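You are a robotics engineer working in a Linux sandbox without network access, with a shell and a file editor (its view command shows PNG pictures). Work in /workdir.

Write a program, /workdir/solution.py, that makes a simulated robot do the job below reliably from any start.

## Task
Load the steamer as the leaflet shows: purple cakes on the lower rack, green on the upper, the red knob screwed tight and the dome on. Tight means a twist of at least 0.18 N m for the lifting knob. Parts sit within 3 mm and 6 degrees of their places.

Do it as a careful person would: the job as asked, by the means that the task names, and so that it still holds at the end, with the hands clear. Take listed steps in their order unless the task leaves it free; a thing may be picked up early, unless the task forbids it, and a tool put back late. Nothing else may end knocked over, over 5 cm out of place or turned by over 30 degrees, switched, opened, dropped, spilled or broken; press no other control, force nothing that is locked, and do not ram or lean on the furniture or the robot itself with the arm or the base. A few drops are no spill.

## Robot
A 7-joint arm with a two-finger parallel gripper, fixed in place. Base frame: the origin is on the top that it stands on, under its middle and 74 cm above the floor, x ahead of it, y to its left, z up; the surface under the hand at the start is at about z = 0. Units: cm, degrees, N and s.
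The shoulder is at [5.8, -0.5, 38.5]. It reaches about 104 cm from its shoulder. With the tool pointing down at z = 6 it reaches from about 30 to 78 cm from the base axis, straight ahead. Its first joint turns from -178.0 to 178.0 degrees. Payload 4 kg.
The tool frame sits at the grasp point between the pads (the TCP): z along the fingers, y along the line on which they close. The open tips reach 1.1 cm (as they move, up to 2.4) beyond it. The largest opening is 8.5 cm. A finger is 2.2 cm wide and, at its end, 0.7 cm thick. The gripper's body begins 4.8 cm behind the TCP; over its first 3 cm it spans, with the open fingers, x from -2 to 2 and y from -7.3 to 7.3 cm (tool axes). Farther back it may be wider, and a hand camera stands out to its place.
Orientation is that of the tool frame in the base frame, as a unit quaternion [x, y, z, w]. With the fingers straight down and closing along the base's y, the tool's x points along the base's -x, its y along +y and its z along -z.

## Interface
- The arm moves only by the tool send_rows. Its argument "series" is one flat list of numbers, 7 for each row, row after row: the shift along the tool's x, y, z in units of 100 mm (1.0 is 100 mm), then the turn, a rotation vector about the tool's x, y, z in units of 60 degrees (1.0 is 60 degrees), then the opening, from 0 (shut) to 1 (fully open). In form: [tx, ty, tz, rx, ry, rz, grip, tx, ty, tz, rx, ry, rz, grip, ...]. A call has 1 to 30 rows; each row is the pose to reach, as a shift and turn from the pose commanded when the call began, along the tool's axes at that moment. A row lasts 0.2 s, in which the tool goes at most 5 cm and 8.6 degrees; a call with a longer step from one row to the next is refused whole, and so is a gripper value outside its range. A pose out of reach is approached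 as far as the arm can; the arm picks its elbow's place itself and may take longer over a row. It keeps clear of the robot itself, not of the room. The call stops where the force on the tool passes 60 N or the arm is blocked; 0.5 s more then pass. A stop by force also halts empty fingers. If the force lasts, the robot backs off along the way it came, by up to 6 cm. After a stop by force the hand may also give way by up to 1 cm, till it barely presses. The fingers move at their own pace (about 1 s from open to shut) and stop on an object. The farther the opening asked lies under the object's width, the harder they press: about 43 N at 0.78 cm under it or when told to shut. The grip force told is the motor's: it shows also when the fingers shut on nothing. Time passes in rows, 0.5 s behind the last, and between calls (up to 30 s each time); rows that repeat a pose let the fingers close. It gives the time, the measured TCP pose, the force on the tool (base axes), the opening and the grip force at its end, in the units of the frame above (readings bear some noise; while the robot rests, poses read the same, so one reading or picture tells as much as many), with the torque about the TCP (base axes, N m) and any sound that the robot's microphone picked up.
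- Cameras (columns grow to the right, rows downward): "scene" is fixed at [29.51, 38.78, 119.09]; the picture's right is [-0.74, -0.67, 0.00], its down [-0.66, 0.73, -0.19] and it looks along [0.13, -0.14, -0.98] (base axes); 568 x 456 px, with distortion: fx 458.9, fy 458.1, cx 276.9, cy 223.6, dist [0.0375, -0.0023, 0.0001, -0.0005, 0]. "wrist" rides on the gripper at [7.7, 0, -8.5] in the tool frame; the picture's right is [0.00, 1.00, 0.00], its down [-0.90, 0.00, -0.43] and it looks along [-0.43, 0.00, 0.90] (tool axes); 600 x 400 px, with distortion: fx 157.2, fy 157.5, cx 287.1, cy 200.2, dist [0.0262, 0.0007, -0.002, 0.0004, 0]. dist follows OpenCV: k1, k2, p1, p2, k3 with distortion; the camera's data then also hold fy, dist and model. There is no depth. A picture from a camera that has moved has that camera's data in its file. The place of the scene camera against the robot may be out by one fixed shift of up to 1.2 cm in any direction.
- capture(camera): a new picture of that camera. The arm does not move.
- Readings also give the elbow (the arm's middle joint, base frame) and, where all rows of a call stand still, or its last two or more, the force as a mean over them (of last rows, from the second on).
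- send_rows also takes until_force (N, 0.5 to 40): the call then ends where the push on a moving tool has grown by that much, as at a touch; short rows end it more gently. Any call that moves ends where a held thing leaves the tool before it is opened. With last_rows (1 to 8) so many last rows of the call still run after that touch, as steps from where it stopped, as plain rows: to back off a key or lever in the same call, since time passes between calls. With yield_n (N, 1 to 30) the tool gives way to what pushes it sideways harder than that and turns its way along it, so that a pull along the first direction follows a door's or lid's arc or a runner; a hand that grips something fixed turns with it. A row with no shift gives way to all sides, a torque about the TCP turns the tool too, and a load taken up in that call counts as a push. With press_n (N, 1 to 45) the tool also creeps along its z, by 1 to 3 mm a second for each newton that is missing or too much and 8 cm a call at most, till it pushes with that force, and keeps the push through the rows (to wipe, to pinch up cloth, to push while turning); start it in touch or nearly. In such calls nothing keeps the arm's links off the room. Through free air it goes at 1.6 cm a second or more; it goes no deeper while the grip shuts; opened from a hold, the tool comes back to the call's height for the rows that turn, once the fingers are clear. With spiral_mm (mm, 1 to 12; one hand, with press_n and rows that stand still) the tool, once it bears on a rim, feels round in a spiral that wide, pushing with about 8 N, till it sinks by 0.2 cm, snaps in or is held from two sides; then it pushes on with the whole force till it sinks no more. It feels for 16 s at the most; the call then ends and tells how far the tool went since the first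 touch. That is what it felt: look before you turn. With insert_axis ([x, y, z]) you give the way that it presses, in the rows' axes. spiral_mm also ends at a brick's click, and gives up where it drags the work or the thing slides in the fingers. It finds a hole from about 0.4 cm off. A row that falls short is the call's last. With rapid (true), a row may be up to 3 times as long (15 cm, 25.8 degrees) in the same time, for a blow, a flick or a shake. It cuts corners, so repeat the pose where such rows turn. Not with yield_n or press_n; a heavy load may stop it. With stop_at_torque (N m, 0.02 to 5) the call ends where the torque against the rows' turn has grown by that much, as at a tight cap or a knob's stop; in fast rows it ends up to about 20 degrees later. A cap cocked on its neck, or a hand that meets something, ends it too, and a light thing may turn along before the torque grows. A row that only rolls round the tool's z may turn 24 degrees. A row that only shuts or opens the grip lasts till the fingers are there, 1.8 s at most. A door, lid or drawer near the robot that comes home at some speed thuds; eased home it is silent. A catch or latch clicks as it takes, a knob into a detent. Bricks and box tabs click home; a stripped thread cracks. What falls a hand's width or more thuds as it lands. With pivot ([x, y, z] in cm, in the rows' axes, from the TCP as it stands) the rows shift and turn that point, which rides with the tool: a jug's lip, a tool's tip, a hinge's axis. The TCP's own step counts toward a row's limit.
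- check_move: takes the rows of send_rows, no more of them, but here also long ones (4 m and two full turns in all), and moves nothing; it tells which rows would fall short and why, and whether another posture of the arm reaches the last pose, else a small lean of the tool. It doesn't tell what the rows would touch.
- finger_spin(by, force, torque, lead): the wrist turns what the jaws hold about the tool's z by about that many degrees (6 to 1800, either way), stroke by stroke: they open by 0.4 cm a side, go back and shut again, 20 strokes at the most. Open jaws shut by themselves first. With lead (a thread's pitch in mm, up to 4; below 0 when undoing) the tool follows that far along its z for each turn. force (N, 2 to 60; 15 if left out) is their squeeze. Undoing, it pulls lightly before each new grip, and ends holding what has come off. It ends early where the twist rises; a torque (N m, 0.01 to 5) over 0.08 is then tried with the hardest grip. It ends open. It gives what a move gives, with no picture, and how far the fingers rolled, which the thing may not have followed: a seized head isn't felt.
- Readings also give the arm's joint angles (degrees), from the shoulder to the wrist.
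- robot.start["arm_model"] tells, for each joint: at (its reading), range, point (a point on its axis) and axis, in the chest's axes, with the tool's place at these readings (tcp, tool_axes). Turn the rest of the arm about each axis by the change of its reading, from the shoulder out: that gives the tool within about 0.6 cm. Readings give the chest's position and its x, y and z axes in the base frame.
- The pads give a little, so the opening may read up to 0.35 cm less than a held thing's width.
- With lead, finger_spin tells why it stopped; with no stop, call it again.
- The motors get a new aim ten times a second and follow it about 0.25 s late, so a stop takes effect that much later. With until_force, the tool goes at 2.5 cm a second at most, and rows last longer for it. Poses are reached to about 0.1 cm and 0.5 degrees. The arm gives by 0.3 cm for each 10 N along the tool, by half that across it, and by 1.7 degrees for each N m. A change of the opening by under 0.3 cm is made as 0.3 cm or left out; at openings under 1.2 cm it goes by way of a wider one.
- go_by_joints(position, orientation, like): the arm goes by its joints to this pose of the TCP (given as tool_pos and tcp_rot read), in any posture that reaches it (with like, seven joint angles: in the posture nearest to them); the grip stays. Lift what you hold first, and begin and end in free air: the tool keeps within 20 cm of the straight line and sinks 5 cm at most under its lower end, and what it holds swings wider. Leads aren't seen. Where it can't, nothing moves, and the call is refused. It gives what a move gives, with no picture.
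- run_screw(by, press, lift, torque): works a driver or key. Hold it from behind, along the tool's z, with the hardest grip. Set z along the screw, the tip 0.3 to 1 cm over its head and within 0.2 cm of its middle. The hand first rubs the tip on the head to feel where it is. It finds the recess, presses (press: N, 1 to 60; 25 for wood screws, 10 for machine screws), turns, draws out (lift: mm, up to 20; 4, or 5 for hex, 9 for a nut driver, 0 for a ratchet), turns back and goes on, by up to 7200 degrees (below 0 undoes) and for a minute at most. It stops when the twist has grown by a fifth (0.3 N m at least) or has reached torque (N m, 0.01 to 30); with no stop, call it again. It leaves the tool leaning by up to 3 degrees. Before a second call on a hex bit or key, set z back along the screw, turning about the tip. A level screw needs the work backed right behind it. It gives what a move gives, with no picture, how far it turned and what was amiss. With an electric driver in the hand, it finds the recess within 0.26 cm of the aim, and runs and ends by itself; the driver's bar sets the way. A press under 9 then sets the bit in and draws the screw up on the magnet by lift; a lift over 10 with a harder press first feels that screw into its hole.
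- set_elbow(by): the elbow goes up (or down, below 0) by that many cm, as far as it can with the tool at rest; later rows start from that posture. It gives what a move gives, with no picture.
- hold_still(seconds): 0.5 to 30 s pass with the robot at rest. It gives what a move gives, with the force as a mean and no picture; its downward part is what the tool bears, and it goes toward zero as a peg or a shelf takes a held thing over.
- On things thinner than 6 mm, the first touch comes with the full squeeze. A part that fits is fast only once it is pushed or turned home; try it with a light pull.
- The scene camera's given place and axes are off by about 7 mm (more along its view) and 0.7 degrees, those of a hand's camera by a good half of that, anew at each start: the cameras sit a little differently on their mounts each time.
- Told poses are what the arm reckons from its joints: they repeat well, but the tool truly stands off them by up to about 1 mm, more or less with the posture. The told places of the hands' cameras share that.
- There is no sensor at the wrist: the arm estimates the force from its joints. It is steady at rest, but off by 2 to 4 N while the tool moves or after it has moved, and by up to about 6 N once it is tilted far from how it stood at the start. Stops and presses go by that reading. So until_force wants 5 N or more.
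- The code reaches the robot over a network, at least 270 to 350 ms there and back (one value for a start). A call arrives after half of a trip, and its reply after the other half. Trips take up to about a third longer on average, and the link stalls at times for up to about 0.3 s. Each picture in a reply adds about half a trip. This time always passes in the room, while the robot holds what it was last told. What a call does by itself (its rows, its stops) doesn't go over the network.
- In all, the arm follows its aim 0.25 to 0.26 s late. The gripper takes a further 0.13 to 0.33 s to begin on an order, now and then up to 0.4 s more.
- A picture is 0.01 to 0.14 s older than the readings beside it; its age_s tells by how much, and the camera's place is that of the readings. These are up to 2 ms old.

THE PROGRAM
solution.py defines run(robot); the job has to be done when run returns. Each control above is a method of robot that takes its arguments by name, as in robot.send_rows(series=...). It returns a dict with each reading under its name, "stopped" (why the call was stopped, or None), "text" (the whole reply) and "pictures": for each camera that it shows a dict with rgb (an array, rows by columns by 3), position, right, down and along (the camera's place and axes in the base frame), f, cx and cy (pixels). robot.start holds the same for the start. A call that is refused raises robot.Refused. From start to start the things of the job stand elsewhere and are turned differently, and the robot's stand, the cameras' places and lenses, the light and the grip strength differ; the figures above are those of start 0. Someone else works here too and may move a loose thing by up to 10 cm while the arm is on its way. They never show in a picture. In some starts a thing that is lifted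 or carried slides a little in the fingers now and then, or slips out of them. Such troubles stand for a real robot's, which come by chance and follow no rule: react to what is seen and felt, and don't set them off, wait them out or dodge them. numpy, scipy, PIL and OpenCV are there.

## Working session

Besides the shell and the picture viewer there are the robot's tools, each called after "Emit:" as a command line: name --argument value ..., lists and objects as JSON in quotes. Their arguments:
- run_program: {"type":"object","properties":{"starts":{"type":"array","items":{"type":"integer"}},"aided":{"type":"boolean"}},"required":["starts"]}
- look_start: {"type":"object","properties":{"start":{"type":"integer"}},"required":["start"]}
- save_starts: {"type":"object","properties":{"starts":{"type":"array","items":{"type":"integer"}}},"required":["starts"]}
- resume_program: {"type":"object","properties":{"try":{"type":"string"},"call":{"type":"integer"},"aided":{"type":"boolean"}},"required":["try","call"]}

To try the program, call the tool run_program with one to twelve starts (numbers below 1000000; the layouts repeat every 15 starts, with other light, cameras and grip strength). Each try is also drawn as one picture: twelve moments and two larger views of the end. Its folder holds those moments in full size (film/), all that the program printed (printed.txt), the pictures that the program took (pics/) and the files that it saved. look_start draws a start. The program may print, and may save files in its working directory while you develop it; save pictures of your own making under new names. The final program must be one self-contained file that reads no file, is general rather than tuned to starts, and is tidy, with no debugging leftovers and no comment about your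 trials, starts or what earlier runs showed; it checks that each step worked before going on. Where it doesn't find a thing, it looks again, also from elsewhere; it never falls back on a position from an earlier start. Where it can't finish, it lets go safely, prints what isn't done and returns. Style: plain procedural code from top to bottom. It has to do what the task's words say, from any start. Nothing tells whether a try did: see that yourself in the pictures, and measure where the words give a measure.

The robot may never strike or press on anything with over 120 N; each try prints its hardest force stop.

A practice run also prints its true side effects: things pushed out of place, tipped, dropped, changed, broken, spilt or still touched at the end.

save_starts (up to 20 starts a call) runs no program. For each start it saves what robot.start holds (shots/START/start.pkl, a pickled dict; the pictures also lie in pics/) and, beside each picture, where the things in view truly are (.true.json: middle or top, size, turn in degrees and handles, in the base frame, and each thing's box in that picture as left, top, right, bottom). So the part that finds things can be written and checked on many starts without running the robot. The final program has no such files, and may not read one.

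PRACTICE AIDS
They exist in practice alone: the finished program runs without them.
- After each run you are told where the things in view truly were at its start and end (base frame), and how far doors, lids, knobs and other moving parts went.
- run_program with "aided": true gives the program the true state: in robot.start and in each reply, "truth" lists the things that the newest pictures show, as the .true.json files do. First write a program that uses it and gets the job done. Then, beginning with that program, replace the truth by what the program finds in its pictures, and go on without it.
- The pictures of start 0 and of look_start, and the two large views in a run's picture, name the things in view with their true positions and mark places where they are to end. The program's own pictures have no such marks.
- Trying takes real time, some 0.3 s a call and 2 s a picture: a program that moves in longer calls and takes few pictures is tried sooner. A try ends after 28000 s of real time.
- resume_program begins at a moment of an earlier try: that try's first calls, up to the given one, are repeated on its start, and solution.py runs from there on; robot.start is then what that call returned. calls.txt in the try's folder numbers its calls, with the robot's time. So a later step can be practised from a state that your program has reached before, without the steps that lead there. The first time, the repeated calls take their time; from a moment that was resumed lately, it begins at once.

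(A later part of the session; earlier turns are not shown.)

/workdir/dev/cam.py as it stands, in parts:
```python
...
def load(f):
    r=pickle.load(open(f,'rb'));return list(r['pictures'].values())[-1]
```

```bash
cd /workdir && cat dev/src/d_move.py dev/src/e_survey.py
```

```text
# ---------------------------------------------------------------- room to move
# A stance of the hand is (x, y, z, face, lean).

def stance(place, z, face, lean=0.0):
    return np.array([place[0], place[1], z, face, lean], float)


def raised(hand, by):
    return hand + [0, 0, by, 0, 0]


def heading(place):
    return bearing(place[:2] - SHOULDER[:2])


def arm_posture(hand):
    """Joint angles, wrist and elbow for a stance, with the elbow on top."""
    axes = attitude(*hand[3:])
    wrist = hand[:3] - HAND * axes[:, 2]
    span = wrist - SHOULDER
    bend = np.arccos(np.clip((span @ span - UPPER_ARM ** 2 - FOREARM ** 2) / (2 * UPPER_ARM * FOREARM), -1, 1))
    lift = np.arctan2(np.hypot(*span[:2]), span[2]) - np.arctan2(FOREARM * np.sin(bend), UPPER_ARM + FOREARM * np.cos(bend))
    swing = bearing(span)
    elbow = SHOULDER + UPPER_ARM * (np.sin(lift) * toward(swing) + np.cos(lift) * UP)
    rest = Rotation.from_euler("ZY", [np.radians(swing), lift + bend]).as_matrix().T @ axes * [-1, -1, 1]
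    twist = wrap(-bearing(rest[:, 2]), 180)
    rest = Rotation.from_euler("z", twist, degrees=True).as_matrix() @ rest
    nod, roll = np.degrees(np.arctan2([rest[0, 2], -rest[1, 0]], [rest[2, 2], rest[1, 1]]))
    return np.array([swing, np.degrees(lift), 0, np.degrees(bend), twist, nod, roll]), wrist, elbow


def reachable(hand, spare=0.0):
    joints, wrist, _ = arm_posture(hand)
    return 25 + 2 * spare < np.linalg.norm(wrist - SHOULDER) < 73.2 - spare and abs(joints[5]) < 112


def hand_balls(gap):
    """The hand as balls (x, y, z, radius) in the tool frame."""
    y, tip = gap / 2, fingertip(gap)
    joint, knuckle = np.array([y + 2.55, tip - 4.8]), np.array([6.15, -8.7 + 0.33 * (WIDEST - gap)])
    finger = [(x, y + 0.38, tip - d, 0.4) for x in (-0.72, 0, 0.72) for d in (0.4, 1.0, 1.7)]
    finger += [(x, y + 0.65, tip - 2.7, 0.7) for x in (-0.5, 0.5)] + [(0, y + 1.2, tip - 3.9, 1.3)]
    finger += [(x, *link, 0.75) for x in (-0.7, 0.7) for link in np.linspace(joint, knuckle, 4)]
    finger += [(0, y / 2 + 1.9, -6.0, 2.0), (0, 4.4, -8.1, 1.2), (0, 2.2, -7.8, 2.1), (5.5, 2.8, -15, 2.5)]
    body = [(0, 0, -7.5, 2.1), (8.2, 0, -9.7, 2.0), (5.2, 0, -11, 2.0), (-4.2, 0, -10, 2.1), (5.5, 0, -15, 2.5)]
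    body += [(0, 0, z, 4.1) for z in (-11.5, -15, -19, -23)] + [(0, 0, z, 5.5) for z in (-28, -32)]
    return np.vstack([finger, np.array(finger) * [1, -1, 1, 1], body])


def outside(a, b):
    """Distance from a body, given the distances from two of its surfaces that meet at right angles."""
    return np.hypot(np.maximum(a, 0), np.maximum(b, 0)) + np.minimum(np.maximum(a, b), 0)


def block_distance(points, block):
    """Distance from a convex block given as planes (outward normal, offset)."""
    return (points @ block[:, :3].T - block[:, 3]).max(-1)


def plane(normal, point):
    return np.r_[normal, np.dot(normal, point)]


def post_distance(points, posts):
    """Distance from the nearest of some upright cylinders (x, y, radius, top)."""
    flat = points.reshape(-1, 3)
    least = np.full(len(flat), 50.0)
    for start in range(0, len(flat), 500):
        some = flat[start:start + 500]
        low, high = some.min(0) - 8, some.max(0) + 8
        near = posts[(posts[:, 3] > low[2]) & ((posts[:, :2] + posts[:, 2:3] > low[:2]) & (posts[:, :2] - posts[:, 2:3] < high[:2])).all(1)]
        side = np.hypot(some[:, :1] - near[:, 0], some[:, 1:2] - near[:, 1]) - near[:, 2]
        least[start:start + 500] = outside(side, some[:, 2:] - near[:, 3]).min(1, initial=50.0)
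    return least.reshape(points.shape[:-1])


def room_around(balls, but=None):
    """Free room round each ball (x, y, z, radius); the thing `but` is no obstacle."""
    points = balls[..., :3]
    posts = [STAND, W.clutter] + [posts_of(thing) for thing in W.things if thing is not but and thing is not W.held]
    room = post_distance(points, np.vstack(posts))
    for block in [PLATE] + W.walls:
        room = np.minimum(room, block_distance(points, block) - 0.7)
    for leaflet in W.leaflets:
        local = (points - leaflet.place) @ leaflet.axes
        room = np.minimum(room, outside(block_distance(local, LEAFLET), abs(local[..., 1]) - 21) - 0.2)
    return room - balls[..., 3]


def clearance(hands, gap, but=None, load=None):
    """Least free room round the hand and the forearm, and round the load (balls in the tool frame), per stance."""
    own = hand_balls(gap)
    local = own if load is None else np.vstack([own, load])
    balls = []
    for hand in hands:
        _, wrist, elbow = arm_posture(hand)
        forearm = np.linspace(wrist, elbow, 6)[1:]
        balls.append(np.vstack([np.c_[forearm, np.full(5, 5.5)],
                                np.c_[local[:, :3] @ attitude(*hand[3:]).T + hand[:3], local[:, 3]]]))
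    balls = np.array(balls)
    over_table = (balls[:, :5 + len(own), 2] - balls[:, :5 + len(own), 3]).min(1)
    return np.minimum(room_around(balls, but).min(1), np.where(over_table > 0.25, 50, -1))


def to_polar(hand):
    return np.array([apart(hand, SHOULDER), heading(hand), hand[2], wrap(hand[3] - heading(hand)), hand[4]])


def from_polar(polar):
    return stance(SHOULDER + polar[0] * toward(polar[1]), polar[2], polar[1] + polar[3], polar[4])


def effort(a, b):
    """Rows that the leg between two polar stances takes at full speed."""
    d = b - a
    length = np.linalg.norm([d[0], np.radians(d[1]) * max(a[0], b[0]), d[2]])
    return max(length / 4.7, np.hypot(d[1] + d[3], d[4]) / 8.0)


def route(start, goal, gap, load=None, but=None):
    """The lowest free way between two stances, as polar stances: up, round the base, and down.

    Where the direct way round is not free, it goes by the middle of the arm's range.
    """
    first, last = to_polar(start), to_polar(goal)
    if abs(W.reading["joint angles"][4]) < 90 and abs(first[3] - W.reading["joint angles"][6]) > 250:
        first[3] -= 360 * np.sign(first[3])
    ends = clearance([start, goal], gap, but, load)
    for height in np.arange(max(start[2], goal[2]), max(start[2], goal[2], 38) + 1, 2.5):
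        tops = [np.r_[end[:2], height, end[3:]] for end in (first, last)]
        for top in tops:
            while abs(top[0] - 45) > 1 and not reachable(from_polar(top)):
                top[0] += np.sign(45 - top[0])
        for middle in ([], [np.r_[np.clip(top[0], 38, 50), top[1:]] for top in tops]):
            legs = [first, tops[0], *middle, tops[1], last]
            hands = [from_polar(p) for a, b in zip(legs, legs[1:]) for p in np.linspace(a, b, int(2.5 * effort(a, b)) + 2)[1:]]
            need = [min(1.5, *(room - 0.4 + 0.25 * apart(hand, end) for room, end in zip(ends, (start, goal)))) for hand in hands]
            if all(reachable(hand, -0.15) for hand in hands[1:]) and (clearance(hands, gap, but, load) > need).all():
                return legs
    return None


# ---------------------------------------------------------------- moving

def tool_pose():
    return np.array(W.reading["tool_pos"], float), Rotation.from_quat(W.reading["tcp_rot"]).as_matrix()


def hand_now():
    place, axes = tool_pose()
    return stance(place, place[2], bearing(axes[:, 1]) + 90, np.degrees(np.arctan2(axes[2, 0], -axes[2, 2])))


def note(reading):
    """Keep a reply, and notice when a held thing is gone."""
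    W.reading = reading
    if W.held and (reading["finger_gap"] < W.held.width - 0.6 or reading["grip_force"] < 3):
        kind, W.held = W.held.kind, None
        raise Trouble(f"the {kind} slipped out of the fingers")


def rows_for(hands):
    place, axes = tool_pose()
    series = []
    for hand in hands:
        turn = Rotation.from_matrix(axes.T @ attitude(*hand[3:])).as_rotvec(degrees=True)
        series += [*((hand[:3] - place) @ axes / 10), *(turn / 60), W.opening / WIDEST]
    return [float(value) for value in series]


def shift(goal, step=2.5, guard=None):
    """A straight move. With a guard (N) it ends at a touch; tells whether it did."""
    while True:
        start = hand_now()
        change = np.r_[goal[:3] - start[:3], wrap(goal[3:] - start[3:])]
        count = int(max(np.linalg.norm(change[:3]) / step, np.hypot(*change[3:]) / 6)) + 1
        hands = [start + change * (k + 1) / count for k in range(min(count, 30))]
        note(W.robot.send_rows(series=rows_for(hands), **({"until_force": guard} if guard else {})))
        if W.reading["stopped"] and guard:
            return True
        if W.reading["stopped"] or np.linalg.norm(hand_now()[:3] - hands[-1][:3]) > 0.8:
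            raise Trouble("a move was cut short")
        if count <= 30:
            return False


def sweep(a, b):
    """One leg of a route, in parts that start and stop softly."""
    rows = effort(a, b) * (2.0 if W.held else 1.3)
    parts = int(max(rows / 28, abs(b[3] - a[3]) / 100, abs(b[3] + b[1] - a[3] - a[1]) / 140)) + 1
    time = np.linspace(0, 1, int(rows / parts) + 3)[1:]
    for part in range(parts):
        shares = (part + time - np.sin(2 * np.pi * time) * 0.045) / parts
        hands = [from_polar(a + (b - a) * share) for share in shares]
        note(W.robot.send_rows(series=rows_for(hands)))
        if W.reading["stopped"] or np.linalg.norm(hand_now()[:3] - hands[-1][:3]) > 1.0:
            raise Trouble("a move was cut short")
        sag = arm_posture(hand_now())[2] - W.reading["elbow"]
        if np.linalg.norm(sag) > 7:
            note(W.robot.set_elbow(by=float(sag[2]) + 0.5))


def way_to(goal, but=None):
    return route(hand_now(), goal, max(W.opening, W.reading["finger_gap"]), W.held and W.held.load, but)


def follow(goal, but=None):
    legs = way_to(goal, but)
    if legs is None:
        raise Trouble("there is no free way for the hand")
    for a, b in zip(legs, legs[1:]):
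        if effort(a, b) > 0.08:
            sweep(a, b)


def wrist_flipped():
    return not W.held and abs(W.reading["joint angles"][4]) > 100


def unflip_wrist():
    """Bring the wrist back to its usual posture, high over the table where there is most room."""
    now = to_polar(hand_now())
    goals = [from_polar([54, angle, 37, 0, 38]) for angle in range(-90, 91, 15)]
    goal = max(goals, key=lambda goal: min(clearance([goal], WIDEST)[0], 9) - abs(heading(goal) - now[1]) / 30)
    follow(from_polar([44, heading(goal), 33, *now[3:]]))
    note(W.robot.go_by_joints(position=goal[:3].tolist(), orientation=Rotation.from_matrix(attitude(*goal[3:])).as_quat().tolist(),
                              like=arm_posture(goal)[0].tolist()))


def travel(goal, but=None):
    """Go to a stance by a free way; an upright hand arrives with the wrist in its usual posture."""
    follow(goal, but)
    if abs(goal[4]) < 5 and wrist_flipped():
        unflip_wrist()
        follow(goal, but)


def set_fingers(opening):
    W.opening = opening
    note(W.robot.send_rows(series=[0.0] * 6 + [opening / WIDEST]))


def hand_view(picture):
    """A view from the hand camera, with the fingers and the robot's stand marked as hiding what is behind."""
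    view = make_view(picture, W.tint)
    view.on_hand, view.hand = True, hand_now()
    place, axes = tool_pose()
    y, tip = W.reading["finger_gap"] / 2, fingertip(W.reading["finger_gap"])
    pad = [(x, y + dy, tip - dz) for x in (-1.1, 1.1) for dy, dz in ((0, 0), (0.75, 0), (0, 3.8), (1.4, 3.0))]
    links = [(x, *yz) for x in (-1.9, 1.9) for yz in ((y + 0.3, tip - 3.0), (y + 3.0, tip - 4.6), (7.0, -8.5), (0.5, -7.0))]
    palm = [(x, side, z) for x in (-2, 2.2) for side in (-1, 3.5) for z in (-5.6, -9)]
    hide(view, np.array([(x, y, z) for x in (-9, 12) for y in (-12, 22.5) for z in (7, 10)]), 4)
    for part in (pad, links, palm):
        for side in (1, -1):
            hide(view, np.array(part) * [1, side, 1] @ axes.T + place, 2 if W.mount.any() else 12)
    return view


def look():
    return hand_view(W.robot.capture(camera="wrist")["pictures"]["wrist"])


# ---------------------------------------------------------------- the survey

def find_walls(views):
    """Take walls to stand all along the table's outline, except where the floor shows beyond it."""
    W.table, W.walls = find_table(views), []
    corners = np.c_[W.table, np.zeros(len(W.table))]
    for a, b in zip(corners, np.roll(corners, -1, 0)):
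        inward = toward(bearing(b - a) + 90)
        inward *= np.sign(inward @ (corners.mean(0) - a))
        beyond = np.array([np.linspace(a, b, 20) - out * inward for out in (4, 8)])
        if colour_share(views, "floor", beyond)[0].mean() < 0.15:
            W.walls.append(plane(inward, a)[None])


def survey(turn=0):
    """Pictures of the whole table from above, taken only where the hand is known to have room."""
    views = []
    angles = np.arange(-120, 91, 30) + turn
    posts = [(33, angle, -10) for angle in angles[::-1]] + [(58, angle, 20) for angle in angles]
    for _ in range(2):
        for radius, angle, lean in list(posts):
            for nearer in (0, 6, 12):
                goal = stance(SHOULDER + (radius - nearer) * toward(angle), 31, angle, lean)
                over_table = cv2.pointPolygonTest(W.table.astype(np.float32), tuple(goal[:2]), True) > -4
                if over_table and reachable(goal, 1) and clearance([goal], WIDEST)[0] > 2 and way_to(goal):
                    travel(goal)
                    views.append(look())
                    posts.remove((radius, angle, lean))
                    find_walls(W.views + views)
                    break
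    return views


def find_leaflets(views):
    """The leaflets on their stands. A leaflet's place is the middle of its foot, and it leans back along its x."""
    grid = level_grid((45, 0), 90, 1.0)
    paper = colour_share(views, "grey", grid)[0] - colour_share(views, "table", grid)[0]
    x, y = np.meshgrid(*[np.arange(-28, 29)] * 2)
    best, yaws = np.full(paper.shape, -1.0), np.zeros(paper.shape)
    for yaw in range(0, 360, 3):
        back, side = x * toward(yaw)[0] + y * toward(yaw)[1], abs(y * toward(yaw)[0] - x * toward(yaw)[1])
        areas = [(1, (back > 0) & (back < 3) & (side < 20.5)), (1, (back > 0) & (back < 12) & (side < 19)),
                 (-1, (back < 0) & (back > -2) & (side < 20.5)), (-1, (abs(back - 1) < 2) & (abs(side - 23) < 1.5))]
        score = cv2.filter2D(paper, -1, np.mean([sign * area / area.sum() for sign, area in areas], 0))
        best, yaws = np.maximum(best, score), np.where(score > best, yaw, yaws)
    leaflets = []
    for place, score in peaks(best, grid, 3, 35):
        if score > 0.56:
            yaw = yaws.flat[np.linalg.norm(grid - place, axis=-1).argmin()]
            guesses = [new_thing("leaflet", place + side * toward(yaw + 90), yaw) for side in (-5, -2.5, 0, 2.5, 5)]
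            leaflets.append(best_of(fit(views, guess, (2, 2, 0, 0, 0, 3), (10, 8, 6, 4, 3, 2), mount_spread=(0.2, 0.2))
                                    for guess in guesses))
    return leaflets


def find_clutter(views):
    """Posts for all that stands on the table and is not known; each is as high as the views leave possible."""
    grid = level_grid((45, 0), 75, 1.5)
    solid, tops = on_table(grid, 2.5), np.zeros(grid.shape[:2])
    for z in np.arange(0.5, 14, 1.5):
        share, count = colour_share(views, "table", grid + z * UP)
        solid &= (count > 0.9) & (share < 0.12) & (colour_share(views, "floor", grid + z * UP)[0] < (0.5 if z > 4 else 2))
        tops[solid] = z + 1.5
    W.clutter = np.c_[grid[..., :2].reshape(-1, 2), np.full(tops.size, 1.2), tops.ravel()][tops.ravel() > 0]


def take_stock(views):
    """Find the leaflets and the parts that are not in the steamer yet; gives the kinds that are missing."""
    W.leaflets = leaflets = find_leaflets(views)
    corners = np.array([(x, y, z) for x, z in ((-1, 0), (-1, 1), (14.5, 27.5), (19, 0)) for y in (-22, 22)])
    W.things, missing = list(W.stack), []
    views = without(views, [leaflet.place + corners @ leaflet.axes.T for leaflet in leaflets] + [body_points(thing) for thing in W.stack])
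    grid = level_grid((45, 0), 75, 0.5)
    for kind, number, least in KIT:
        free = on_table(grid, 2)
        for thing in W.things:
            free &= np.linalg.norm(grid - at(thing.place, 0), axis=-1) > radius_of(thing.kind) + (2.1 if thing.kind == "pan" else 0.6)
        remote = 0.002 * np.linalg.norm(grid - W.things[0].place, axis=-1) if W.things else 0 * free
        number -= sum(thing.kind == kind for thing in W.stack)
        for place, score in peaks(evidence(views, kind, grid) * free * (1 - remote), grid, number, 1.8 * radius_of(kind)):
            if score < 0.9 * least:
                missing.append(kind)
                continue
            W.things.append(new_thing(kind, place))
            if kind in ("pan", "dome"):
                views = without(views, [body_points(W.things[-1])])
    if "pan" not in missing and not W.stack and leaflets:
        pan = W.things[0]
        pan.axes = min(leaflets, key=lambda leaflet: apart(leaflet.place, pan.place)).axes @ turned(-90)
    find_clutter(without(views, [thing.place + (body_points(thing) - thing.place) * 1.25 for thing in W.things]))
    return missing


def search_table():
    """Survey the table, and again from other places while parts are missing."""
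    views = []
    for turn in (0, 15):
        views += survey(turn)
        if not take_stock(views):
            break
    return views


def viewpoint(target, face, back, z, choices=(0,)):
    """A free stance, about this far behind a target and near this face, from which the camera sees it."""
    for turn in choices:
        for rise, nearer in ((0, 0), (4, 0), (0, 5), (4, 5), (4, -4), (4, 10), (9, 0)):
            hand = stance(target - back * toward(face + turn) - nearer * toward(heading(target)), z + rise, face + turn)
            if (abs(to_polar(hand)[3]) < 160 and reachable(hand, 0.5)
                    and clearance([hand], W.opening, None, W.held and W.held.load)[0] > 1.0 and way_to(hand)):
                return hand
    return None


def views_round(thing, posts):
    """Views of a thing from several sides; posts are (face against the thing's heading, distance behind it, height)."""
    views = []
    for turn, back, z in posts:
        hand = viewpoint(thing.place, heading(thing.place) + turn, back, z, (0, -0.3 * turn))
        if hand is not None:
            travel(hand)
            views.append(past_held(look()))
    return views


def relocate(thing, views):
    """Move a thing to where the views show one of its kind near by; tells whether they do."""
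    grid = level_grid(thing.place, 14, 0.25) + thing.place[2] * UP
    away = np.linalg.norm(grid - thing.place, axis=-1)
    score = evidence(views, thing.kind, grid) * (1 - 0.015 * away)
    for other in W.things:
        if other is not thing and (other not in W.stack or thing not in W.stack):
            score *= np.linalg.norm(grid - at(other.place, thing.place[2]), axis=-1) > radius_of(other.kind)
    place, best = peaks(score, grid, 1, radius_of(thing.kind))[0]
    if best > 0.3:
        thing.place = place
    return best > 0.3


def calibrate():
    """Find how the hand camera sits on its mount, from views of a rack from all round."""
    posts = [(-120, 3, 14), (-80, 3, 7), (-30, 5, 18), (0, 4, 8), (40, 3, 13), (80, 3, 7), (120, 3, 14)]
    for _ in range(2):
        for rack in sorted(loose("rack"), key=lambda rack: abs(apart(rack.place, SHOULDER) - 50)):
            views = views_round(rack, posts)
            if len(views) < 4 or not relocate(rack, views):
                continue
            found = fit_any_yaw(views, rack, (1, 1, 0, 0, 0, 10), 72, reaches=(12, 10, 8, 6, 4, 3, 2, 2), mount_spread=(0.6, 0.6))
            dbg("calibrate", len(views), found.place, found.mount, found.quality)
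            if found.quality > 0.7:
                W.mount = found.mount
                return
            relocate(rack, views[-2:])
    raise Trouble("the hand camera could not be calibrated")


def loose(kind):
    return [thing for thing in W.things if thing.kind == kind and thing not in W.stack]
```

```bash
cd /workdir && cat dev/src/f_hand.py dev/src/z_run.py dev/dbg.py dev/exp_knob.py dev/ed.py
```

```text
# ---------------------------------------------------------------- picking up and setting down

FACES = np.arange(-160, 161, 10)


def holding(place, face):
    """The stance with this face that has the held thing upright at a place."""
    up = W.held.grip_axes[:, 2]
    lean = np.degrees(np.arctan2(up[0], -up[2]))
    return np.r_[place - attitude(face, lean) @ W.held.grip_place, face, lean]


def held_yaw():
    """The held thing's yaw against the hand's face."""
    return bearing(attitude(0, holding(UP, 0)[4]) @ W.held.grip_axes[:, 0])


def carried():
    """The held thing, with its pose brought up to date."""
    place, axes = tool_pose()
    W.held.place, W.held.axes = place + axes @ W.held.grip_place, axes @ W.held.grip_axes
    return W.held


def attach(thing, place, axes):
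    """Take a thing to be in the fingers, with this pose."""
    tool_place, tool_axes = tool_pose()
    thing.grip_place, thing.grip_axes = (place - tool_place) @ tool_axes, tool_axes.T @ axes
    radius = radius_of(thing.kind)
    disc = np.vstack([circle(r, 0, int(4 * r) + 6) for r in np.arange(radius, 0, -1.5)])
    thing.load = np.c_[thing.grip_place + disc @ thing.grip_axes.T, np.zeros(len(disc))]
    W.held = thing


def grasp_stance(thing, face, lean):
    height, beyond = GRIPS[thing.kind][:2]
    return np.r_[thing.place + height * thing.axes[:, 2] - beyond * attitude(face, lean)[:, 2], face, lean]


def choose_grasp(thing, suits):
    """The most upright grasp that has room; where there is a choice, one that suits the placing."""
    opening, options = GRIPS[thing.kind][3], []
    for lean in (0, 10, -10, 20, -20, 30, 40, 45, 50, 55, 60, 65):
        for turn in FACES if lean < 40 else np.arange(-160, 161, 2.5):
            hand = grasp_stance(thing, heading(thing.place) + turn, lean)
            column = [raised(hand, rise) for rise in (0, 1.5, 3, 5)]
            if abs(to_polar(hand)[3]) < 165 and all(reachable(step) for step in column):
                room = clearance(column, opening, thing).min()
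                awkward = (abs(turn) / 300 + abs(lean) / 50 + ramp(abs(arm_posture(hand)[0][5]), 20, 0)
                           + 0.3 * (not reachable(hand, 0.6)))
                if room > -0.2:
                    options.append((3 * min(room, 1.0) + (lean == 0 and suits(yaw_of(thing) - hand[3])) - awkward, hand))
        if max([merit for merit, _ in options], default=0) > 2:
            break
    for _, hand in sorted(options, key=lambda option: -option[0])[:25]:
        if way_to(raised(hand, 5), thing):
            return hand
    raise Trouble(f"there is no room to grip the {thing.kind}")


def fit_cake(view, cake, spread, face=0.0):
    """Fit a cake, and its strip, whatever way that points."""
    rough = fit([view], cake, np.r_[spread[:5], 0], (6, 4, 3), face)
    rough.axes = rough.axes @ turned(wrap(strip_direction(view, rough) - yaw_of(rough), 180))
    found = fit([view], copy_of(cake, axes=cake.axes @ turned(yaw_of(rough) - yaw_of(cake))), spread, (6, 4, 3, 2, 2), face)
    found.axes = found.axes @ turned(wrap(strip_direction(view, found) - yaw_of(found), 180) / 2)
    return found


def measure(thing, view):
    """Measure a loose thing in a close view; tells whether it is there."""
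    views = without([view], [body_points(other) for other in W.things if other.kind in ("pan", "dome") and other is not thing])
    if not relocate(thing, views):
        return False
    guesses = [copy_of(thing, place=thing.place + ahead * toward(view.hand[3])) for ahead in (0, -0.6, 0.6, -1.2, 1.2)]
    if thing.kind == "rack":
        found = fit_any_yaw([view], thing, (1, 1, 0, 0, 0, 10), 72)
    elif "cake" in thing.kind:
        found = best_of(fit_cake(view, guess, (1, 1, 0, 0, 0, 5)) for guess in guesses[:3])
    else:
        found = best_of(fit([view], guess, (1, 1, 0, 0, 0, 0), (6, 4, 3, 2, 2)) for guess in guesses)
    dbg("measure", thing.kind, thing.place, found.place, found.quality)
    thing.fitted = found.quality > 0.5
    if thing.fitted:
        thing.place, thing.axes = found.place, found.axes
    return True


def grip(thing, hand):
    """Go down on a thing from just above, and close the fingers on it."""
    opening, thing.width = W.opening, GRIPS[thing.kind][2]
    shift(raised(hand, 3))
    if shift(hand, 0.5, guard=10):
        raise Trouble(f"the fingers met something beside the {thing.kind}")
    set_fingers(GRIPS[thing.kind][4])
    if abs(W.reading["finger_gap"] - thing.width) > 0.3:
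        set_fingers(opening)
        raise Trouble(f"the fingers did not get hold of the {thing.kind}")
    across = tool_pose()[1][:, 1]
    attach(thing, thing.place - across * ((thing.place - tool_pose()[0]) @ across), thing.axes)


def pick(thing, suits):
    """Look at a thing from close by, grip it and lift it."""
    set_fingers(GRIPS[thing.kind][3])
    for _ in range(5):
        hand = choose_grasp(thing, suits)
        travel(raised(hand, 5), thing)
        expected = thing.place
        if not measure(thing, look()):
            raise Trouble(f"the {thing.kind} is not where it was")
        if thing.fitted and apart(expected, thing.place) < 1.2:
            break
    else:
        raise Trouble(f"the {thing.kind} does not stand as it should")
    hand = choose_grasp(thing, suits) if hand[4] == 0 else grasp_stance(thing, *hand[3:])
    travel(raised(hand, 5), thing)
    grip(thing, hand)
    shift(raised(hand_now(), 5), 1.0)


def check_grip():
    """Measure how the held thing lies in the fingers now; tells whether that is clear."""
    thing, view, face = carried(), look(), hand_now()[3]
    sunk = [copy_of(thing, place=thing.place - by * UP) for by in (0, 0.4, 0.8)]
    if "cake" in thing.kind:
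        found = best_of(fit_cake(view, guess, (0.2, 0.05, 0.2, 0, 2, 5), face) for guess in sunk)
    elif thing.kind == "rack":
        found = best_of(fit([view], copy_of(guess, axes=turned(turn) @ thing.axes), (0.3, 0.1, 0.3, 1, 5, 5), (6, 4, 3, 2, 2), face)
                        for guess in sunk for turn in (0, -8, 8, -16, 16))
    elif thing.kind == "dome":
        found = best_of(fit([view], copy_of(guess, place=guess.place + ahead * toward(face)), (0.3, 0.1, 0.3, 0.5, 3, 0), (6, 4, 3, 2, 2), face)
                        for guess in sunk for ahead in (0, -0.4, 0.4))
    else:
        found = best_of(fit([view], guess, (0.1, 0.1, 0.2, 0, 0, 0), (4, 3, 2, 2), face) for guess in sunk)
    dbg("grip", thing.kind, thing.grip_place, (found.place - thing.place) @ tool_pose()[1], tilt_of(found), wrap(yaw_of(found) - yaw_of(thing)), found.quality)
    if found.quality < 0.5:
        return False
    if radius_of(thing.kind) < 3:  # a small thing's distance shows poorly, and it is likeliest to have slid straight down
        sight = thing.place + 2 * UP - view.origin
        prior, noise = np.diag([0.07, 0.07, 0.3]) ** 2, 0.04 ** 2 * np.eye(3) + 0.25 ** 2 * np.outer(sight, sight) / (sight @ sight)
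        found.place = thing.place + prior @ np.linalg.solve(prior + noise, found.place - thing.place)
    attach(thing, found.place, found.axes)
    return True


def trust_grip():
    if not check_grip():
        raise Trouble(f"the {W.held.kind} has slid in the fingers")


def lower_to(z, step):
    """Lower the held thing straight down till its underside is at a height; tells whether it touched first.

    The force reading jumps as the arm starts, so a touch counts only when a second push gets no farther.
    """
    goal, stopped_at = raised(hand_now(), z - carried().place[2]), np.inf
    while shift(stance(hand_now(), *goal[2:]), step, guard=6):
        if hand_now()[2] > stopped_at - 0.15 or hand_now()[2] < goal[2] + 0.2:
            return True
        stopped_at = hand_now()[2]
    return False


def let_go(opening):
    thing, W.held = carried(), None
    set_fingers(opening)
    return thing


def set_down():
    """Stand the held thing on a free spot where the hand can take it from straight above."""
    thing = carried()
    grid = level_grid(SHOULDER + [20, 0, 0], 50, 2.0)
    span = np.linalg.norm(grid - at(SHOULDER, 0), axis=-1)
    spots = grid[on_table(grid, radius_of(thing.kind) + 4) & (span > 32) & (span < 66)]
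    room = room_around(np.c_[spots, np.full(len(spots), radius_of(thing.kind))])
    merit = 8 * np.minimum(room, 5) - np.linalg.norm(spots - thing.place, axis=1)
    for index in np.argsort(-merit)[:60]:
        for turn in sorted(FACES[::3], key=lambda turn: abs(turn - to_polar(hand_now())[3])):
            hand = holding(spots[index], heading(spots[index]) + turn)
            column = [raised(hand, rise) for rise in (0, 2, 5)]
            if (room[index] > 1 and all(reachable(step, 1) and abs(arm_posture(step)[0][5]) > 15 for step in column)
                    and clearance(column, GRIPS[thing.kind][3]).min() > 0.8 and way_to(column[-1])):
                travel(column[-1])
                check_grip()
                hand = holding(spots[index], hand[3])
                shift(raised(hand, 1.2), 1.0, guard=10)
                lower_to(-0.1, 0.15)
                let_go(GRIPS[thing.kind][3])
                thing.place, thing.axes = at(thing.place, 0), turned(yaw_of(thing))
                shift(raised(hand_now(), 5), 1.0)
                return
    raise Trouble(f"there is no free spot for the {thing.kind}")


def take(kind, suits=lambda yaw: True):
    """Get a thing of a kind into an upright grip; suits tells which yaws against the hand's face will do."""
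    if not loose(kind):
        raise Trouble(f"no {kind} is to be seen")
    thing = min(loose(kind), key=lambda thing: apart(thing.place, W.stack[0].place))
    for _ in range(3):
        pick(thing, suits)
        if abs(hand_now()[4]) < 3 and suits(held_yaw()):
            return thing
        set_down()
    raise Trouble(f"no grip on the {kind} suits its place")


# ---------------------------------------------------------------- the job

def find_steamer():
    """Survey the table, calibrate the hand camera and measure the pan."""
    views = search_table()
    calibrate()
    if "pan" in take_stock(views):
        raise Trouble("no pan is to be seen")
    W.stack = [W.things[0]]
    measure_pan()


def clear_hand():
    """Lift the hand out of the work, and put down what it holds."""
    if not W.held:
        look()
        set_fingers(min(max(W.opening, W.reading["finger_gap"] + 1), WIDEST))
    shift(raised(hand_now(), max(2, 18 - hand_now()[2])), 1.0, guard=12)
    if W.held:
        set_down()
    if wrist_flipped():
        unflip_wrist()


def persist(step, *details):
    """Do a step; after trouble, clear the hand, look over the table and go on with the step."""
    for attempt in range(6):
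        try:
            if attempt:
                was_held = W.held
                clear_hand()
                if not was_held:
                    set_fingers(WIDEST)
                    search_table()
            return step(*details)
        except (Trouble, W.robot.Refused) as trouble:
            print(f"Trouble: {trouble}.")
            dbg("TROUBLE", trouble)
    raise Trouble("a step failed again and again")


def give_up():
    """Leave the hand empty and clear; a thing that has no free spot is lowered till it rests, and let go there."""
    for _ in range(2):
        try:
            return clear_hand()
        except (Trouble, W.robot.Refused):
            if W.held:
                lower_to(0, 0.5)
                let_go(GRIPS[W.held.kind][3])


def run(robot):
    start = robot.start
    W.robot, W.reading, W.opening, W.held = robot, start, WIDEST, None
    W.mount, W.things, W.stack, W.clutter, W.leaflets = np.zeros(6), [], [], np.zeros((0, 4)), []
    scene, wrist = start["pictures"]["scene"], start["pictures"]["wrist"]
    W.tint = table_tint(wrist["rgb"][:220])
    W.views = [make_view(scene, table_tint(scene["rgb"])), hand_view(wrist)]
    find_walls(W.views)
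    shift(stance(hand_now(), 31, *hand_now()[3:]))

    steps = [("finding the steamer", find_steamer)]
    for level, kind, z, yaw in (("lower", "purple cake", 1.6, 0), ("upper", "green cake", 7.0, 36)):
        steps += [(f"{level} spacer", load_spacer, z), (f"{level} rack", load_rack, z + 3.1, yaw)]
        steps += [(f"{kind} {index + 1}", load_cake, kind, index) for index in range(5)]
    steps += [("red knob", screw_knob), ("dome", put_dome)]
    try:
        while steps:
            persist(*steps[0][1:])
            steps.pop(0)
        print("The steamer is loaded.")
    except Trouble as trouble:
        print(f"Stopped: {trouble}. Not done: {', '.join(step[0] for step in steps)}.")
        give_up()


# ---- development logging
import pickle as _pk, time as _tm, traceback as _tb
np.set_printoptions(precision=2, suppress=True, linewidth=170)
_run = run
_log = open('trace.txt', 'w')
def dbg(*a): print(*a, file=_log, flush=True)
class _Spy:
    def __init__(s, r): s.r = r; s.start = r.start; s.Refused = r.Refused; s.n = 0; s.pics = {}
    def __getattr__(s, name):
        def f(**kw):
            s.n += 1
            who = '>'.join(fr.name for fr in _tb.extract_stack()[:-1] if 'solution' in fr.filename and fr.name not in ('run', '<module>'))
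            try: r = getattr(s.r, name)(**kw)
            except s.r.Refused as e:
                dbg(s.n, who, name, 'REFUSED', e, kw); raise
            if name == 'capture':
                s.pics[s.n] = dict(pic={k: v for k, v in r['pictures'][kw['camera']].items() if k != 'rgb'}, reading={k: v for k, v in W.reading.items() if k not in ('pictures', 'truth')}, mount=W.mount.copy(), truth=r.get('truth'), who=who, tint=W.tint)
                dbg(s.n, who, 'capture')
                if W.held and r.get('truth'):
                    T = r['truth']['things'] if isinstance(r['truth'], dict) else r['truth']; p, R = tool_pose()
                    t = min(T, key=lambda t: np.linalg.norm(np.array(t['centre']) - p))
                    dbg('     TRUTH held', t['name'], (np.array(t['centre']) - p) @ R, 'tilt', t['tilt'], 'yaw', round(wrap(t['yaw'] - hand_now()[3])))
            elif name == 'check_move': dbg(s.n, who, 'check', r['text'][:200].replace('\n', '|'))
            else:
                old = W.reading; W.reading = r; h = hand_now(); W.reading = old
                extra = [l[:110] for l in r['text'].split('\n') if l.split(':')[0] not in ('clock', 'tool_pos', 'tcp_rot', 'contact_force', 'torque', 'finger_gap', 'grip_force', 'joint angles', 'elbow', 'chest position', 'chest axes', "joints allow a turn about the tool's z of", 'mean force', 'truth')]
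                dbg(s.n, who, name if name != 'send_rows' else len(kw['series']) // 7, {k: round(v, 2) for k, v in kw.items() if isinstance(v, (int, float))} or '', 't%.0f' % r['clock'], h, np.round(r['joint angles']).astype(int), 'F', r['contact_force'], r['finger_gap'], r['grip_force'], extra or '')
            return r
        return f
def run(robot):
    spy = _Spy(robot); t = _tm.process_time()
    try: _run(spy)
    finally:
        _pk.dump(dict(pics=spy.pics, start={k: v for k, v in robot.start.items()}), open('log.pkl', 'wb')); dbg('cpu', _tm.process_time() - t)
_states = {}
_persist = persist
def persist(step, *details):
    _states[W.robot.n] = _pk.dumps(_plain({k: v for k, v in vars(W).items() if k not in ('robot', 'reading', 'views')}))
    dbg('STEP', W.robot.n, step.__name__, *details)
    _pk.dump(_states, open('states.pkl', 'wb'))
    return _persist(step, *details)
def _plain(d):
    ids = {}
    def go(x):
        if isinstance(x, Record):
            if id(x) not in ids: ids[id(x)] = {'__rec__': 1, **{k: go(v) for k, v in vars(x).items()}}
            return ids[id(x)]
        return [go(y) for y in x] if isinstance(x, list) else x
    return {k: go(v) for k, v in d.items()}
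def _restore(blob):
    ids = {}
    def go(x):
        if isinstance(x, dict) and '__rec__' in x:
            if id(x) not in ids: ids[id(x)] = Record(**{k: go(v) for k, v in x.items() if k != '__rec__'})
            return ids[id(x)]
        return [go(y) for y in x] if isinstance(x, list) else x
    vars(W).update({k: go(v) for k, v in _pk.loads(blob).items()})


def run(robot):
    spy = _Spy(robot)
    W.robot, W.reading, W.opening, W.held = spy, robot.start, 2.7, None
    W.mount = np.array(MOUNT); W.tint = TINT; W.walls = []; W.leaflets = []; W.clutter = np.zeros((0, 4))
    pan = new_thing('pan', (32.0, -37.11, 0), 180); rack = new_thing('rack', (32, -37.11, 10.1), 144); rack.cakes = 5
    W.stack = [pan, rack] + [new_thing('green cake', rack.place + rack.axes @ (h - SUNK * UP)) for h in HOLES]; W.things = list(W.stack)
    knob = new_thing('knob', tool_pose()[0] - 3.55 * UP); knob.width = 3.15; attach(knob, knob.place, knob.axes)
    def t(r): print(r, hand_now(), W.reading['contact_force'], round(W.reading['clock'], 1))
    h0 = hand_now(); t('start')
    try:
        for dx, dy in ((0, 0), (0.3, 0.1), (-0.1, 0.15)):
            shift(h0 + [dx, dy, 0.3, 0, 0], 0.5); check_grip(); t('above')
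            start_thread(); t('caught')
            shift(hand_now() + [0, 0, 0.15, wrap(h0[3] + 20 - hand_now()[3]), 0]); t('undone')
            shift(raised(hand_now(), 1.0), 0.2, guard=10); t('lifted')
        shift(raised(hand_now(), 1.5))
        measure_pan()
    finally:
        _pk.dump(dict(pics=spy.pics, start={k: v for k, v in robot.start.items()}), open('log.pkl', 'wb'))
def sub(f,a,b):
    f='/workdir/dev/src/'+f;s=open(f).read(); assert s.count(a)==1,(f,a,s.count(a)); open(f,'w').write(s.replace(a,b))
def between(f,a,b,new):
    f='/workdir/dev/src/'+f;s=open(f).read();i=s.index(a);j=s.index(b,i+1) if b else len(s);open(f,'w').write(s[:i]+new+s[j:])
```

```bash
cd /workdir && ls -d */ && ls tries 2>/dev/null | tail -20; cat dev/tr.sh; d=$(ls -d tries/022* 2>/dev/null | head -1); echo $d; cut -c1-220 $d/trace.txt | head -70
```

```text
__pycache__/
dev/
pics/
runs/
shots/
start0/
#!/bin/bash
# tr.sh run [pattern]: compact trace
f=$(ls -d /workdir/runs/$1* | head -1)/trace.txt
grep -E "${2:-.}" $f | sed -E -e 's/\[[-0-9 ]*\] F/F/' -e 's/([0-9]\.[0-9]{2})[0-9]+/\1/g' | tr -s ' ' | cut -c1-${3:-170}
cut: /trace.txt: No such file or directory
```

```bash
cd /workdir && ls runs | tail -16; dev/tr.sh 022 '.' 200 | head -70; cat runs/022*/printed.txt | head -30
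```

```text
019_start14
019_start9
020_start11
021_start15
021_start16
021_start17
021_start18
021_start19
021_start20
021_start21
021_start22
021_start23
021_start24
021_start25
021_start26
022_start21
1 shift 1 t775 [ 32.05 -37.04 17.95 245.09 0.47] F [0.0, 2.5, -1.7] 3.12 17.7 
2 check_grip>look capture
 TRUTH held lifting knob [-0.17 0.02 2.75] tilt 0 yaw -11
grip knob [-0.02 0. 3.55] [-0.14 -0.03 0.54] 0.16 0.0 0.74
3 start_thread>lower_to>shift 19 {'until_force': 6} t779 [ 31.94 -37.18 17.06 245. 0.41] F [-1.3, 0.8, 1.0] 3.12 17.9 ['stopped in row 13: the force on the tool changed by as much as was asked; the co
4 start_thread>lower_to>shift 10 {'until_force': 6} t781 [ 31.95 -37.18 17.06 245. 0.41] F [-1.4, 0.9, 1.2] 3.12 18.1 ['stopped in row 5: the force on the tool changed by as much as was asked; the com
knob at [ 31.96 -37.19 13.14]
5 start_thread 8 {'press_n': 5} t783 [ 31.9 -37.13 17.05 205.18 0.36] F [-3.5, 0.4, 7.1] 3.12 17.9 
6 start_thread 4 t785 [ 31.87 -37.09 17.04 205.07 0.45] F [0.5, -1.5, -6.5] 3.12 17.8 
pull -0.01 [0.5, -1.5, -6.5]
7 start_thread 1 t786 [ 31.87 -37.1 17.04 204.71 0.22] F [-1.1, 1.0, 2.7] 3.12 17.7 
8 shift 11 t789 [ 31.99 -37.12 17.06 265.06 0.4 ] F [-1.1, -2.6, -1.0] 3.12 18.1 
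9 shift 6 {'until_force': 10} t791 [ 32. -37.03 18.02 265.54 0.09] F [0.2, 1.0, -2.6] 3.12 17.8 
10 shift 4 t793 [ 32.31 -36.96 17.97 245. 0.28] F [0.4, 0.4, -0.8] 3.12 18.0 
11 check_grip>look capture
 TRUTH held lifting knob [-0.2 -0. 2.77] tilt 1 yaw -11
grip knob [-0.02 -0.01 3.92] [-0.18 -0.06 0.17] 0.16 0.0 0.77
12 start_thread>lower_to>shift 19 {'until_force': 6} t797 [ 32.37 -36.9 17.32 245.09 0.13] F [0.2, 1.5, 0.4] 3.12 17.9 ['stopped in row 11: the force on the tool changed by as much as was asked; the c
13 start_thread>lower_to>shift 13 {'until_force': 6} t798 [ 32.3 -36.98 17.31 244.99 0.13] F [-0.1, 2.0, 0.0] 3.12 17.6 ['stopped in row 4: the force on the tool changed by as much as was asked; the c
knob at [ 32.36 -36.96 13.41]
14 start_thread 8 {'press_n': 5} t801 [ 32.37 -37.14 17.3 204.96 0.35] F [0.6, 0.6, 6.2] 3.12 18.0 
15 start_thread 4 t802 [ 32.33 -36.96 17.53 204.96 -0.02] F [-0.3, 0.5, -0.9] 3.12 18.0 
pull 0.23 [-0.3, 0.5, -0.9]
16 start_thread 1 t804 [ 32.37 -36.98 17.31 204.96 -0.14] F [0.6, 2.5, 3.4] 3.12 18.4 
17 shift 11 t807 [ 32.37 -36.98 17.31 264.89 -0.15] F [0.1, 1.2, 2.0] 3.12 17.9 
18 shift 6 {'until_force': 10} t809 [ 32.35 -37. 18.19 264.73 0.01] F [0.0, 1.4, -1.6] 3.12 18.1 
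19 shift 4 t810 [ 31.94 -36.85 17.94 245.25 0.06] F [1.4, 0.5, -0.5] 3.12 17.9 
20 check_grip>look capture
 TRUTH held lifting knob [-0.16 0.01 2.74] tilt 1 yaw -11
grip knob [-0.06 -0.06 3.9 ] [-0.08 0.05 0.27] 0.25 0.0 0.75
21 start_thread>lower_to>shift 17 {'until_force': 6} t814 [ 31.88 -36.88 17.33 245.25 0.06] F [0.8, 1.5, 0.2] 3.12 18.1 ['stopped in row 11: the force on the tool changed by as much as was asked; the 
22 start_thread>lower_to>shift 11 {'until_force': 6} t816 [ 31.89 -36.89 17.33 245.25 0.06] F [0.8, 2.1, 0.4] 3.12 18.4 ['stopped in row 4: the force on the tool changed by as much as was asked; the c
knob at [ 31.94 -36.85 13.26]
23 start_thread 8 {'press_n': 5} t818 [ 32.01 -36.97 17.3 205.07 0.14] F [1.1, 1.1, 4.6] 3.12 18.3 
24 start_thread 4 t820 [ 31.93 -36.85 17.54 205.29 0.17] F [0.8, 1.5, -1.3] 3.12 17.9 
pull 0.23 [0.8, 1.5, -1.3]
25 start_thread 1 t821 [ 31.95 -36.86 17.31 205.18 0.17] F [0.8, 2.1, 4.2] 3.12 18.4 
26 shift 10 t824 [ 31.99 -37.04 17.23 265.06 0.89] F [1.0, -2.5, -2.0] 3.12 17.8 
27 shift 6 {'until_force': 10} t826 [ 31.9 -36.84 18.2 265.06 0.49] F [-0.1, 2.2, -1.3] 3.12 17.9 
28 shift 1 t827 [ 31.94 -36.88 19.74 265.06 0.49] F [1.4, 0.6, -1.3] 3.12 18.0 
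29 measure_pan>views_round>travel>follow>sweep 24 t833 [ 25.94 -36.59 19.64 175.07 -0.1 ] F [1.7, 0.4, -1.2] 3.12 17.6 
30 measure_pan>views_round>travel>follow>sweep set_elbow {'by': 2.99} t835 [ 25.95 -36.61 19.67 175.19 -0.1 ] F [1.9, 1.5, -1.7] 3.12 18.1 
31 measure_pan>views_round>look capture
 TRUTH held lifting knob [-0.14 0.01 2.67] tilt 2 yaw -11
32 measure_pan>views_round>travel>follow>sweep 23 t841 [ 31.02 -43.03 19.7 259.86 0.1 ] F [0.8, 2.2, -0.7] 3.12 17.7 
33 measure_pan>views_round>look capture
 TRUTH held lifting knob [-0.13 0.03 2.7 ] tilt 2 yaw -11
34 measure_pan>views_round>travel>follow>sweep 24 t847 [ 37.86 -38.11 19.71 -9.87 0.24] F [-0.7, 0.9, -0.8] 3.12 17.5 
35 measure_pan>views_round>look capture
 TRUTH held lifting knob [-0.07 -0. 2.71] tilt 2 yaw -11
36 measure_pan>views_round>travel>follow>sweep 23 t853 [ 33.55 -31.31 19.75 74.89 0.14] F [1.0, 0.0, -1.0] 3.12 18.7 
37 measure_pan>views_round>travel>follow>sweep set_elbow {'by': 3.59} t856 [ 33.54 -31.32 19.76 74.89 0.14] F [0.0, 1.5, -1.6] 3.12 18.0 
38 measure_pan>views_round>look capture
 TRUTH held lifting knob [-0.09 -0.01 2.66] tilt 2 yaw -11
pan 4 [ 32.03 -37.13 0. ] -179.46 0.74
start [ 32.02 -37.02  17.62 245.09   0.32] [-0.9, 1.9, -0.5] 773.5
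above [ 32.05 -37.04  17.95 245.09   0.47] [0.0, 2.5, -1.7] 774.6
caught [ 31.87 -37.1   17.04 204.71   0.22] [-1.1, 1.0, 2.7] 786.1
undone [ 31.99 -37.12  17.06 265.06   0.4 ] [-1.1, -2.6, -1.0] 789.2
lifted [ 32.   -37.03  18.02 265.54   0.09] [0.2, 1.0, -2.6] 791.3
above [ 32.31 -36.96  17.97 245.     0.28] [0.4, 0.4, -0.8] 793.0
caught [ 32.37 -36.98  17.31 204.96  -0.14] [0.6, 2.5, 3.4] 803.5
undone [ 32.37 -36.98  17.31 264.89  -0.15] [0.1, 1.2, 2.0] 806.6
lifted [ 32.35 -37.    18.19 264.73   0.01] [0.0, 1.4, -1.6] 808.7
above [ 31.94 -36.85  17.94 245.25   0.06] [1.4, 0.5, -0.5] 810.3
caught [ 31.95 -36.86  17.31 205.18   0.17] [0.8, 2.1, 4.2] 821.1
undone [ 31.99 -37.04  17.23 265.06   0.89] [1.0, -2.5, -2.0] 824.0
lifted [ 31.9  -36.84  18.2  265.06   0.49] [-0.1, 2.2, -1.3] 826.2
```

```bash
cd /workdir && grep -E "finger_spin|screw_knob" runs/021_start15/trace.txt | cut -c1-330 | tail -16; grep -E "finger_spin" runs/021_start15/calls.txt | head
```

```text
480 persist>screw_knob>over_rod>inspect>look capture
481 persist>screw_knob>over_rod>travel>sweep 5  t870 [ 52.31   7.02  18.85 -51.34   0.21] [ 18  37  15 100 -12  45 -49] F [-2.0, 1.0, 0.9] 3.16 21.5 
482 persist>screw_knob>over_rod>trust_grip>check_grip>look capture
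483 persist>screw_knob>over_rod>shift 3  t872 [ 52.45   7.11  17.69 -51.34   0.26] [ 18  38  14 100 -13  43 -49] F [-0.6, 0.0, -0.3] 3.16 21.7 
484 persist>screw_knob>lower_to>shift 15 {'until_force': 6} t876 [ 52.42   6.97  16.79 -51.34  -0.26] [ 17  39  14 100 -13  42 -48] F [-1.1, 0.4, -0.6] 3.16 20.9 ['stopped in row 14: the force on the tool changed by as much as was asked; the commanded pose now lies on the r']
485 persist>screw_knob>lower_to>shift 6 {'until_force': 6} t877 [ 52.42   6.98  16.79 -51.34  -0.1 ] [ 18  39  14 101 -13  42 -48] F [-1.3, -0.3, 0.1] 3.16 21.4 ['stopped in row 5: the force on the tool changed by as much as was asked; the commanded pose now lies on the ro']
486 persist>screw_knob><genexpr>>spin_knob finger_spin {'by': 720, 'force': 15, 'torque': 0.33, 'lead': 1.25} t939 [ 52.37   7.15  16.56 -51.45   0.91] [ 20  39  16 100 -13  42 -49] F [-0.6, -0.3, -0.1] 4.73 0.0 ['fingers rolled: 720.0', 'strokes: 6']
487 persist>screw_knob><genexpr>>spin_knob finger_spin {'by': 720, 'force': 15, 'torque': 0.33, 'lead': 1.25} t1002 [ 52.35   7.14  16.44 -51.96   0.91] [ 20  40  16 100 -13  43 -50] F [-0.6, 0.7, -1.9] 4.73 0.1 ['fingers rolled: 720.0', 'strokes: 6']
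488 persist>screw_knob><genexpr>>spin_knob finger_spin {'by': 720, 'force': 15, 'torque': 0.33, 'lead': 1.25} t1068 [ 52.37   7.12  16.27 -51.96   0.76] [ 20  40  17 100 -14  43 -49] F [-1.2, 0.6, -0.9] 4.73 0.0 ['fingers rolled: 720.0', 'strokes: 6']
489 persist>screw_knob><genexpr>>spin_knob finger_spin {'by': 720, 'force': 15, 'torque': 0.33, 'lead': 1.25} t1081 [ 52.36   7.12  16.27 -78.56   1.21] [ 25  41  24 100 -20  44 -70] F [-0.9, -0.4, 0.9] 4.73 0.1 ['fingers rolled: 11.0', 'strokes: 2', 'stopped: the twist at the wrist rose to the torque asked for']
490 persist>screw_knob>spin_knob finger_spin {'by': 720, 'force': 15, 'torque': 0.33, 'lead': 1.25} t1094 [ 52.35   7.14  16.27 -78.72   1.05] [ 25  41  24 100 -21  44 -70] F [-1.3, 0.0, -0.4] 4.73 0.1 ['fingers rolled: 0.0', 'strokes: 2', 'stopped: the twist at the wrist rose to the torque asked for']
491 persist>screw_knob>set_fingers 1  t1096 [ 52.35   7.14  16.26 -78.72   1.05] [ 25  41  24 100 -21  44 -70] F [-1.1, 0.0, -0.4] 5.03 0.1 
492 persist>screw_knob>shift 5  t1098 [ 52.42   7.18  20.24 -78.8    1.06] [ 26  36  26  99 -19  48 -71] F [-1.0, 1.7, -0.9] 5.03 0.0 
493 persist>screw_knob>inspect>travel>sweep 6  t1100 [ 47.59  12.85  20.28 -51.34   0.15] [ 29  32  18 106 -13  44 -56] F [-1.6, 1.0, -1.2] 5.03 0.1 
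494 persist>screw_knob>inspect>travel>sweep 2  t1101 [ 47.68  12.93  17.51 -51.44  -0.  ] [ 28  35  16 107 -15  40 -55] F [-0.3, 1.2, -1.3] 5.03 0.1 
495 persist>screw_knob>inspect>look capture
486 938.7 s finger_spin
487 1002.3 s finger_spin
488 1067.5 s finger_spin
489 1081.3 s finger_spin
490 1094.4 s finger_spin
```

```bash
cd /workdir && python3 - <<'F'
import pickle
s=pickle.load(open('shots/0/start.pkl','rb'))
for j in s['arm_model']['joints'] if 'joints' in s['arm_model'] else s['arm_model']: print(j)
F
```

```text
at
range
point
axis
slides
tcp
tool_axes
```

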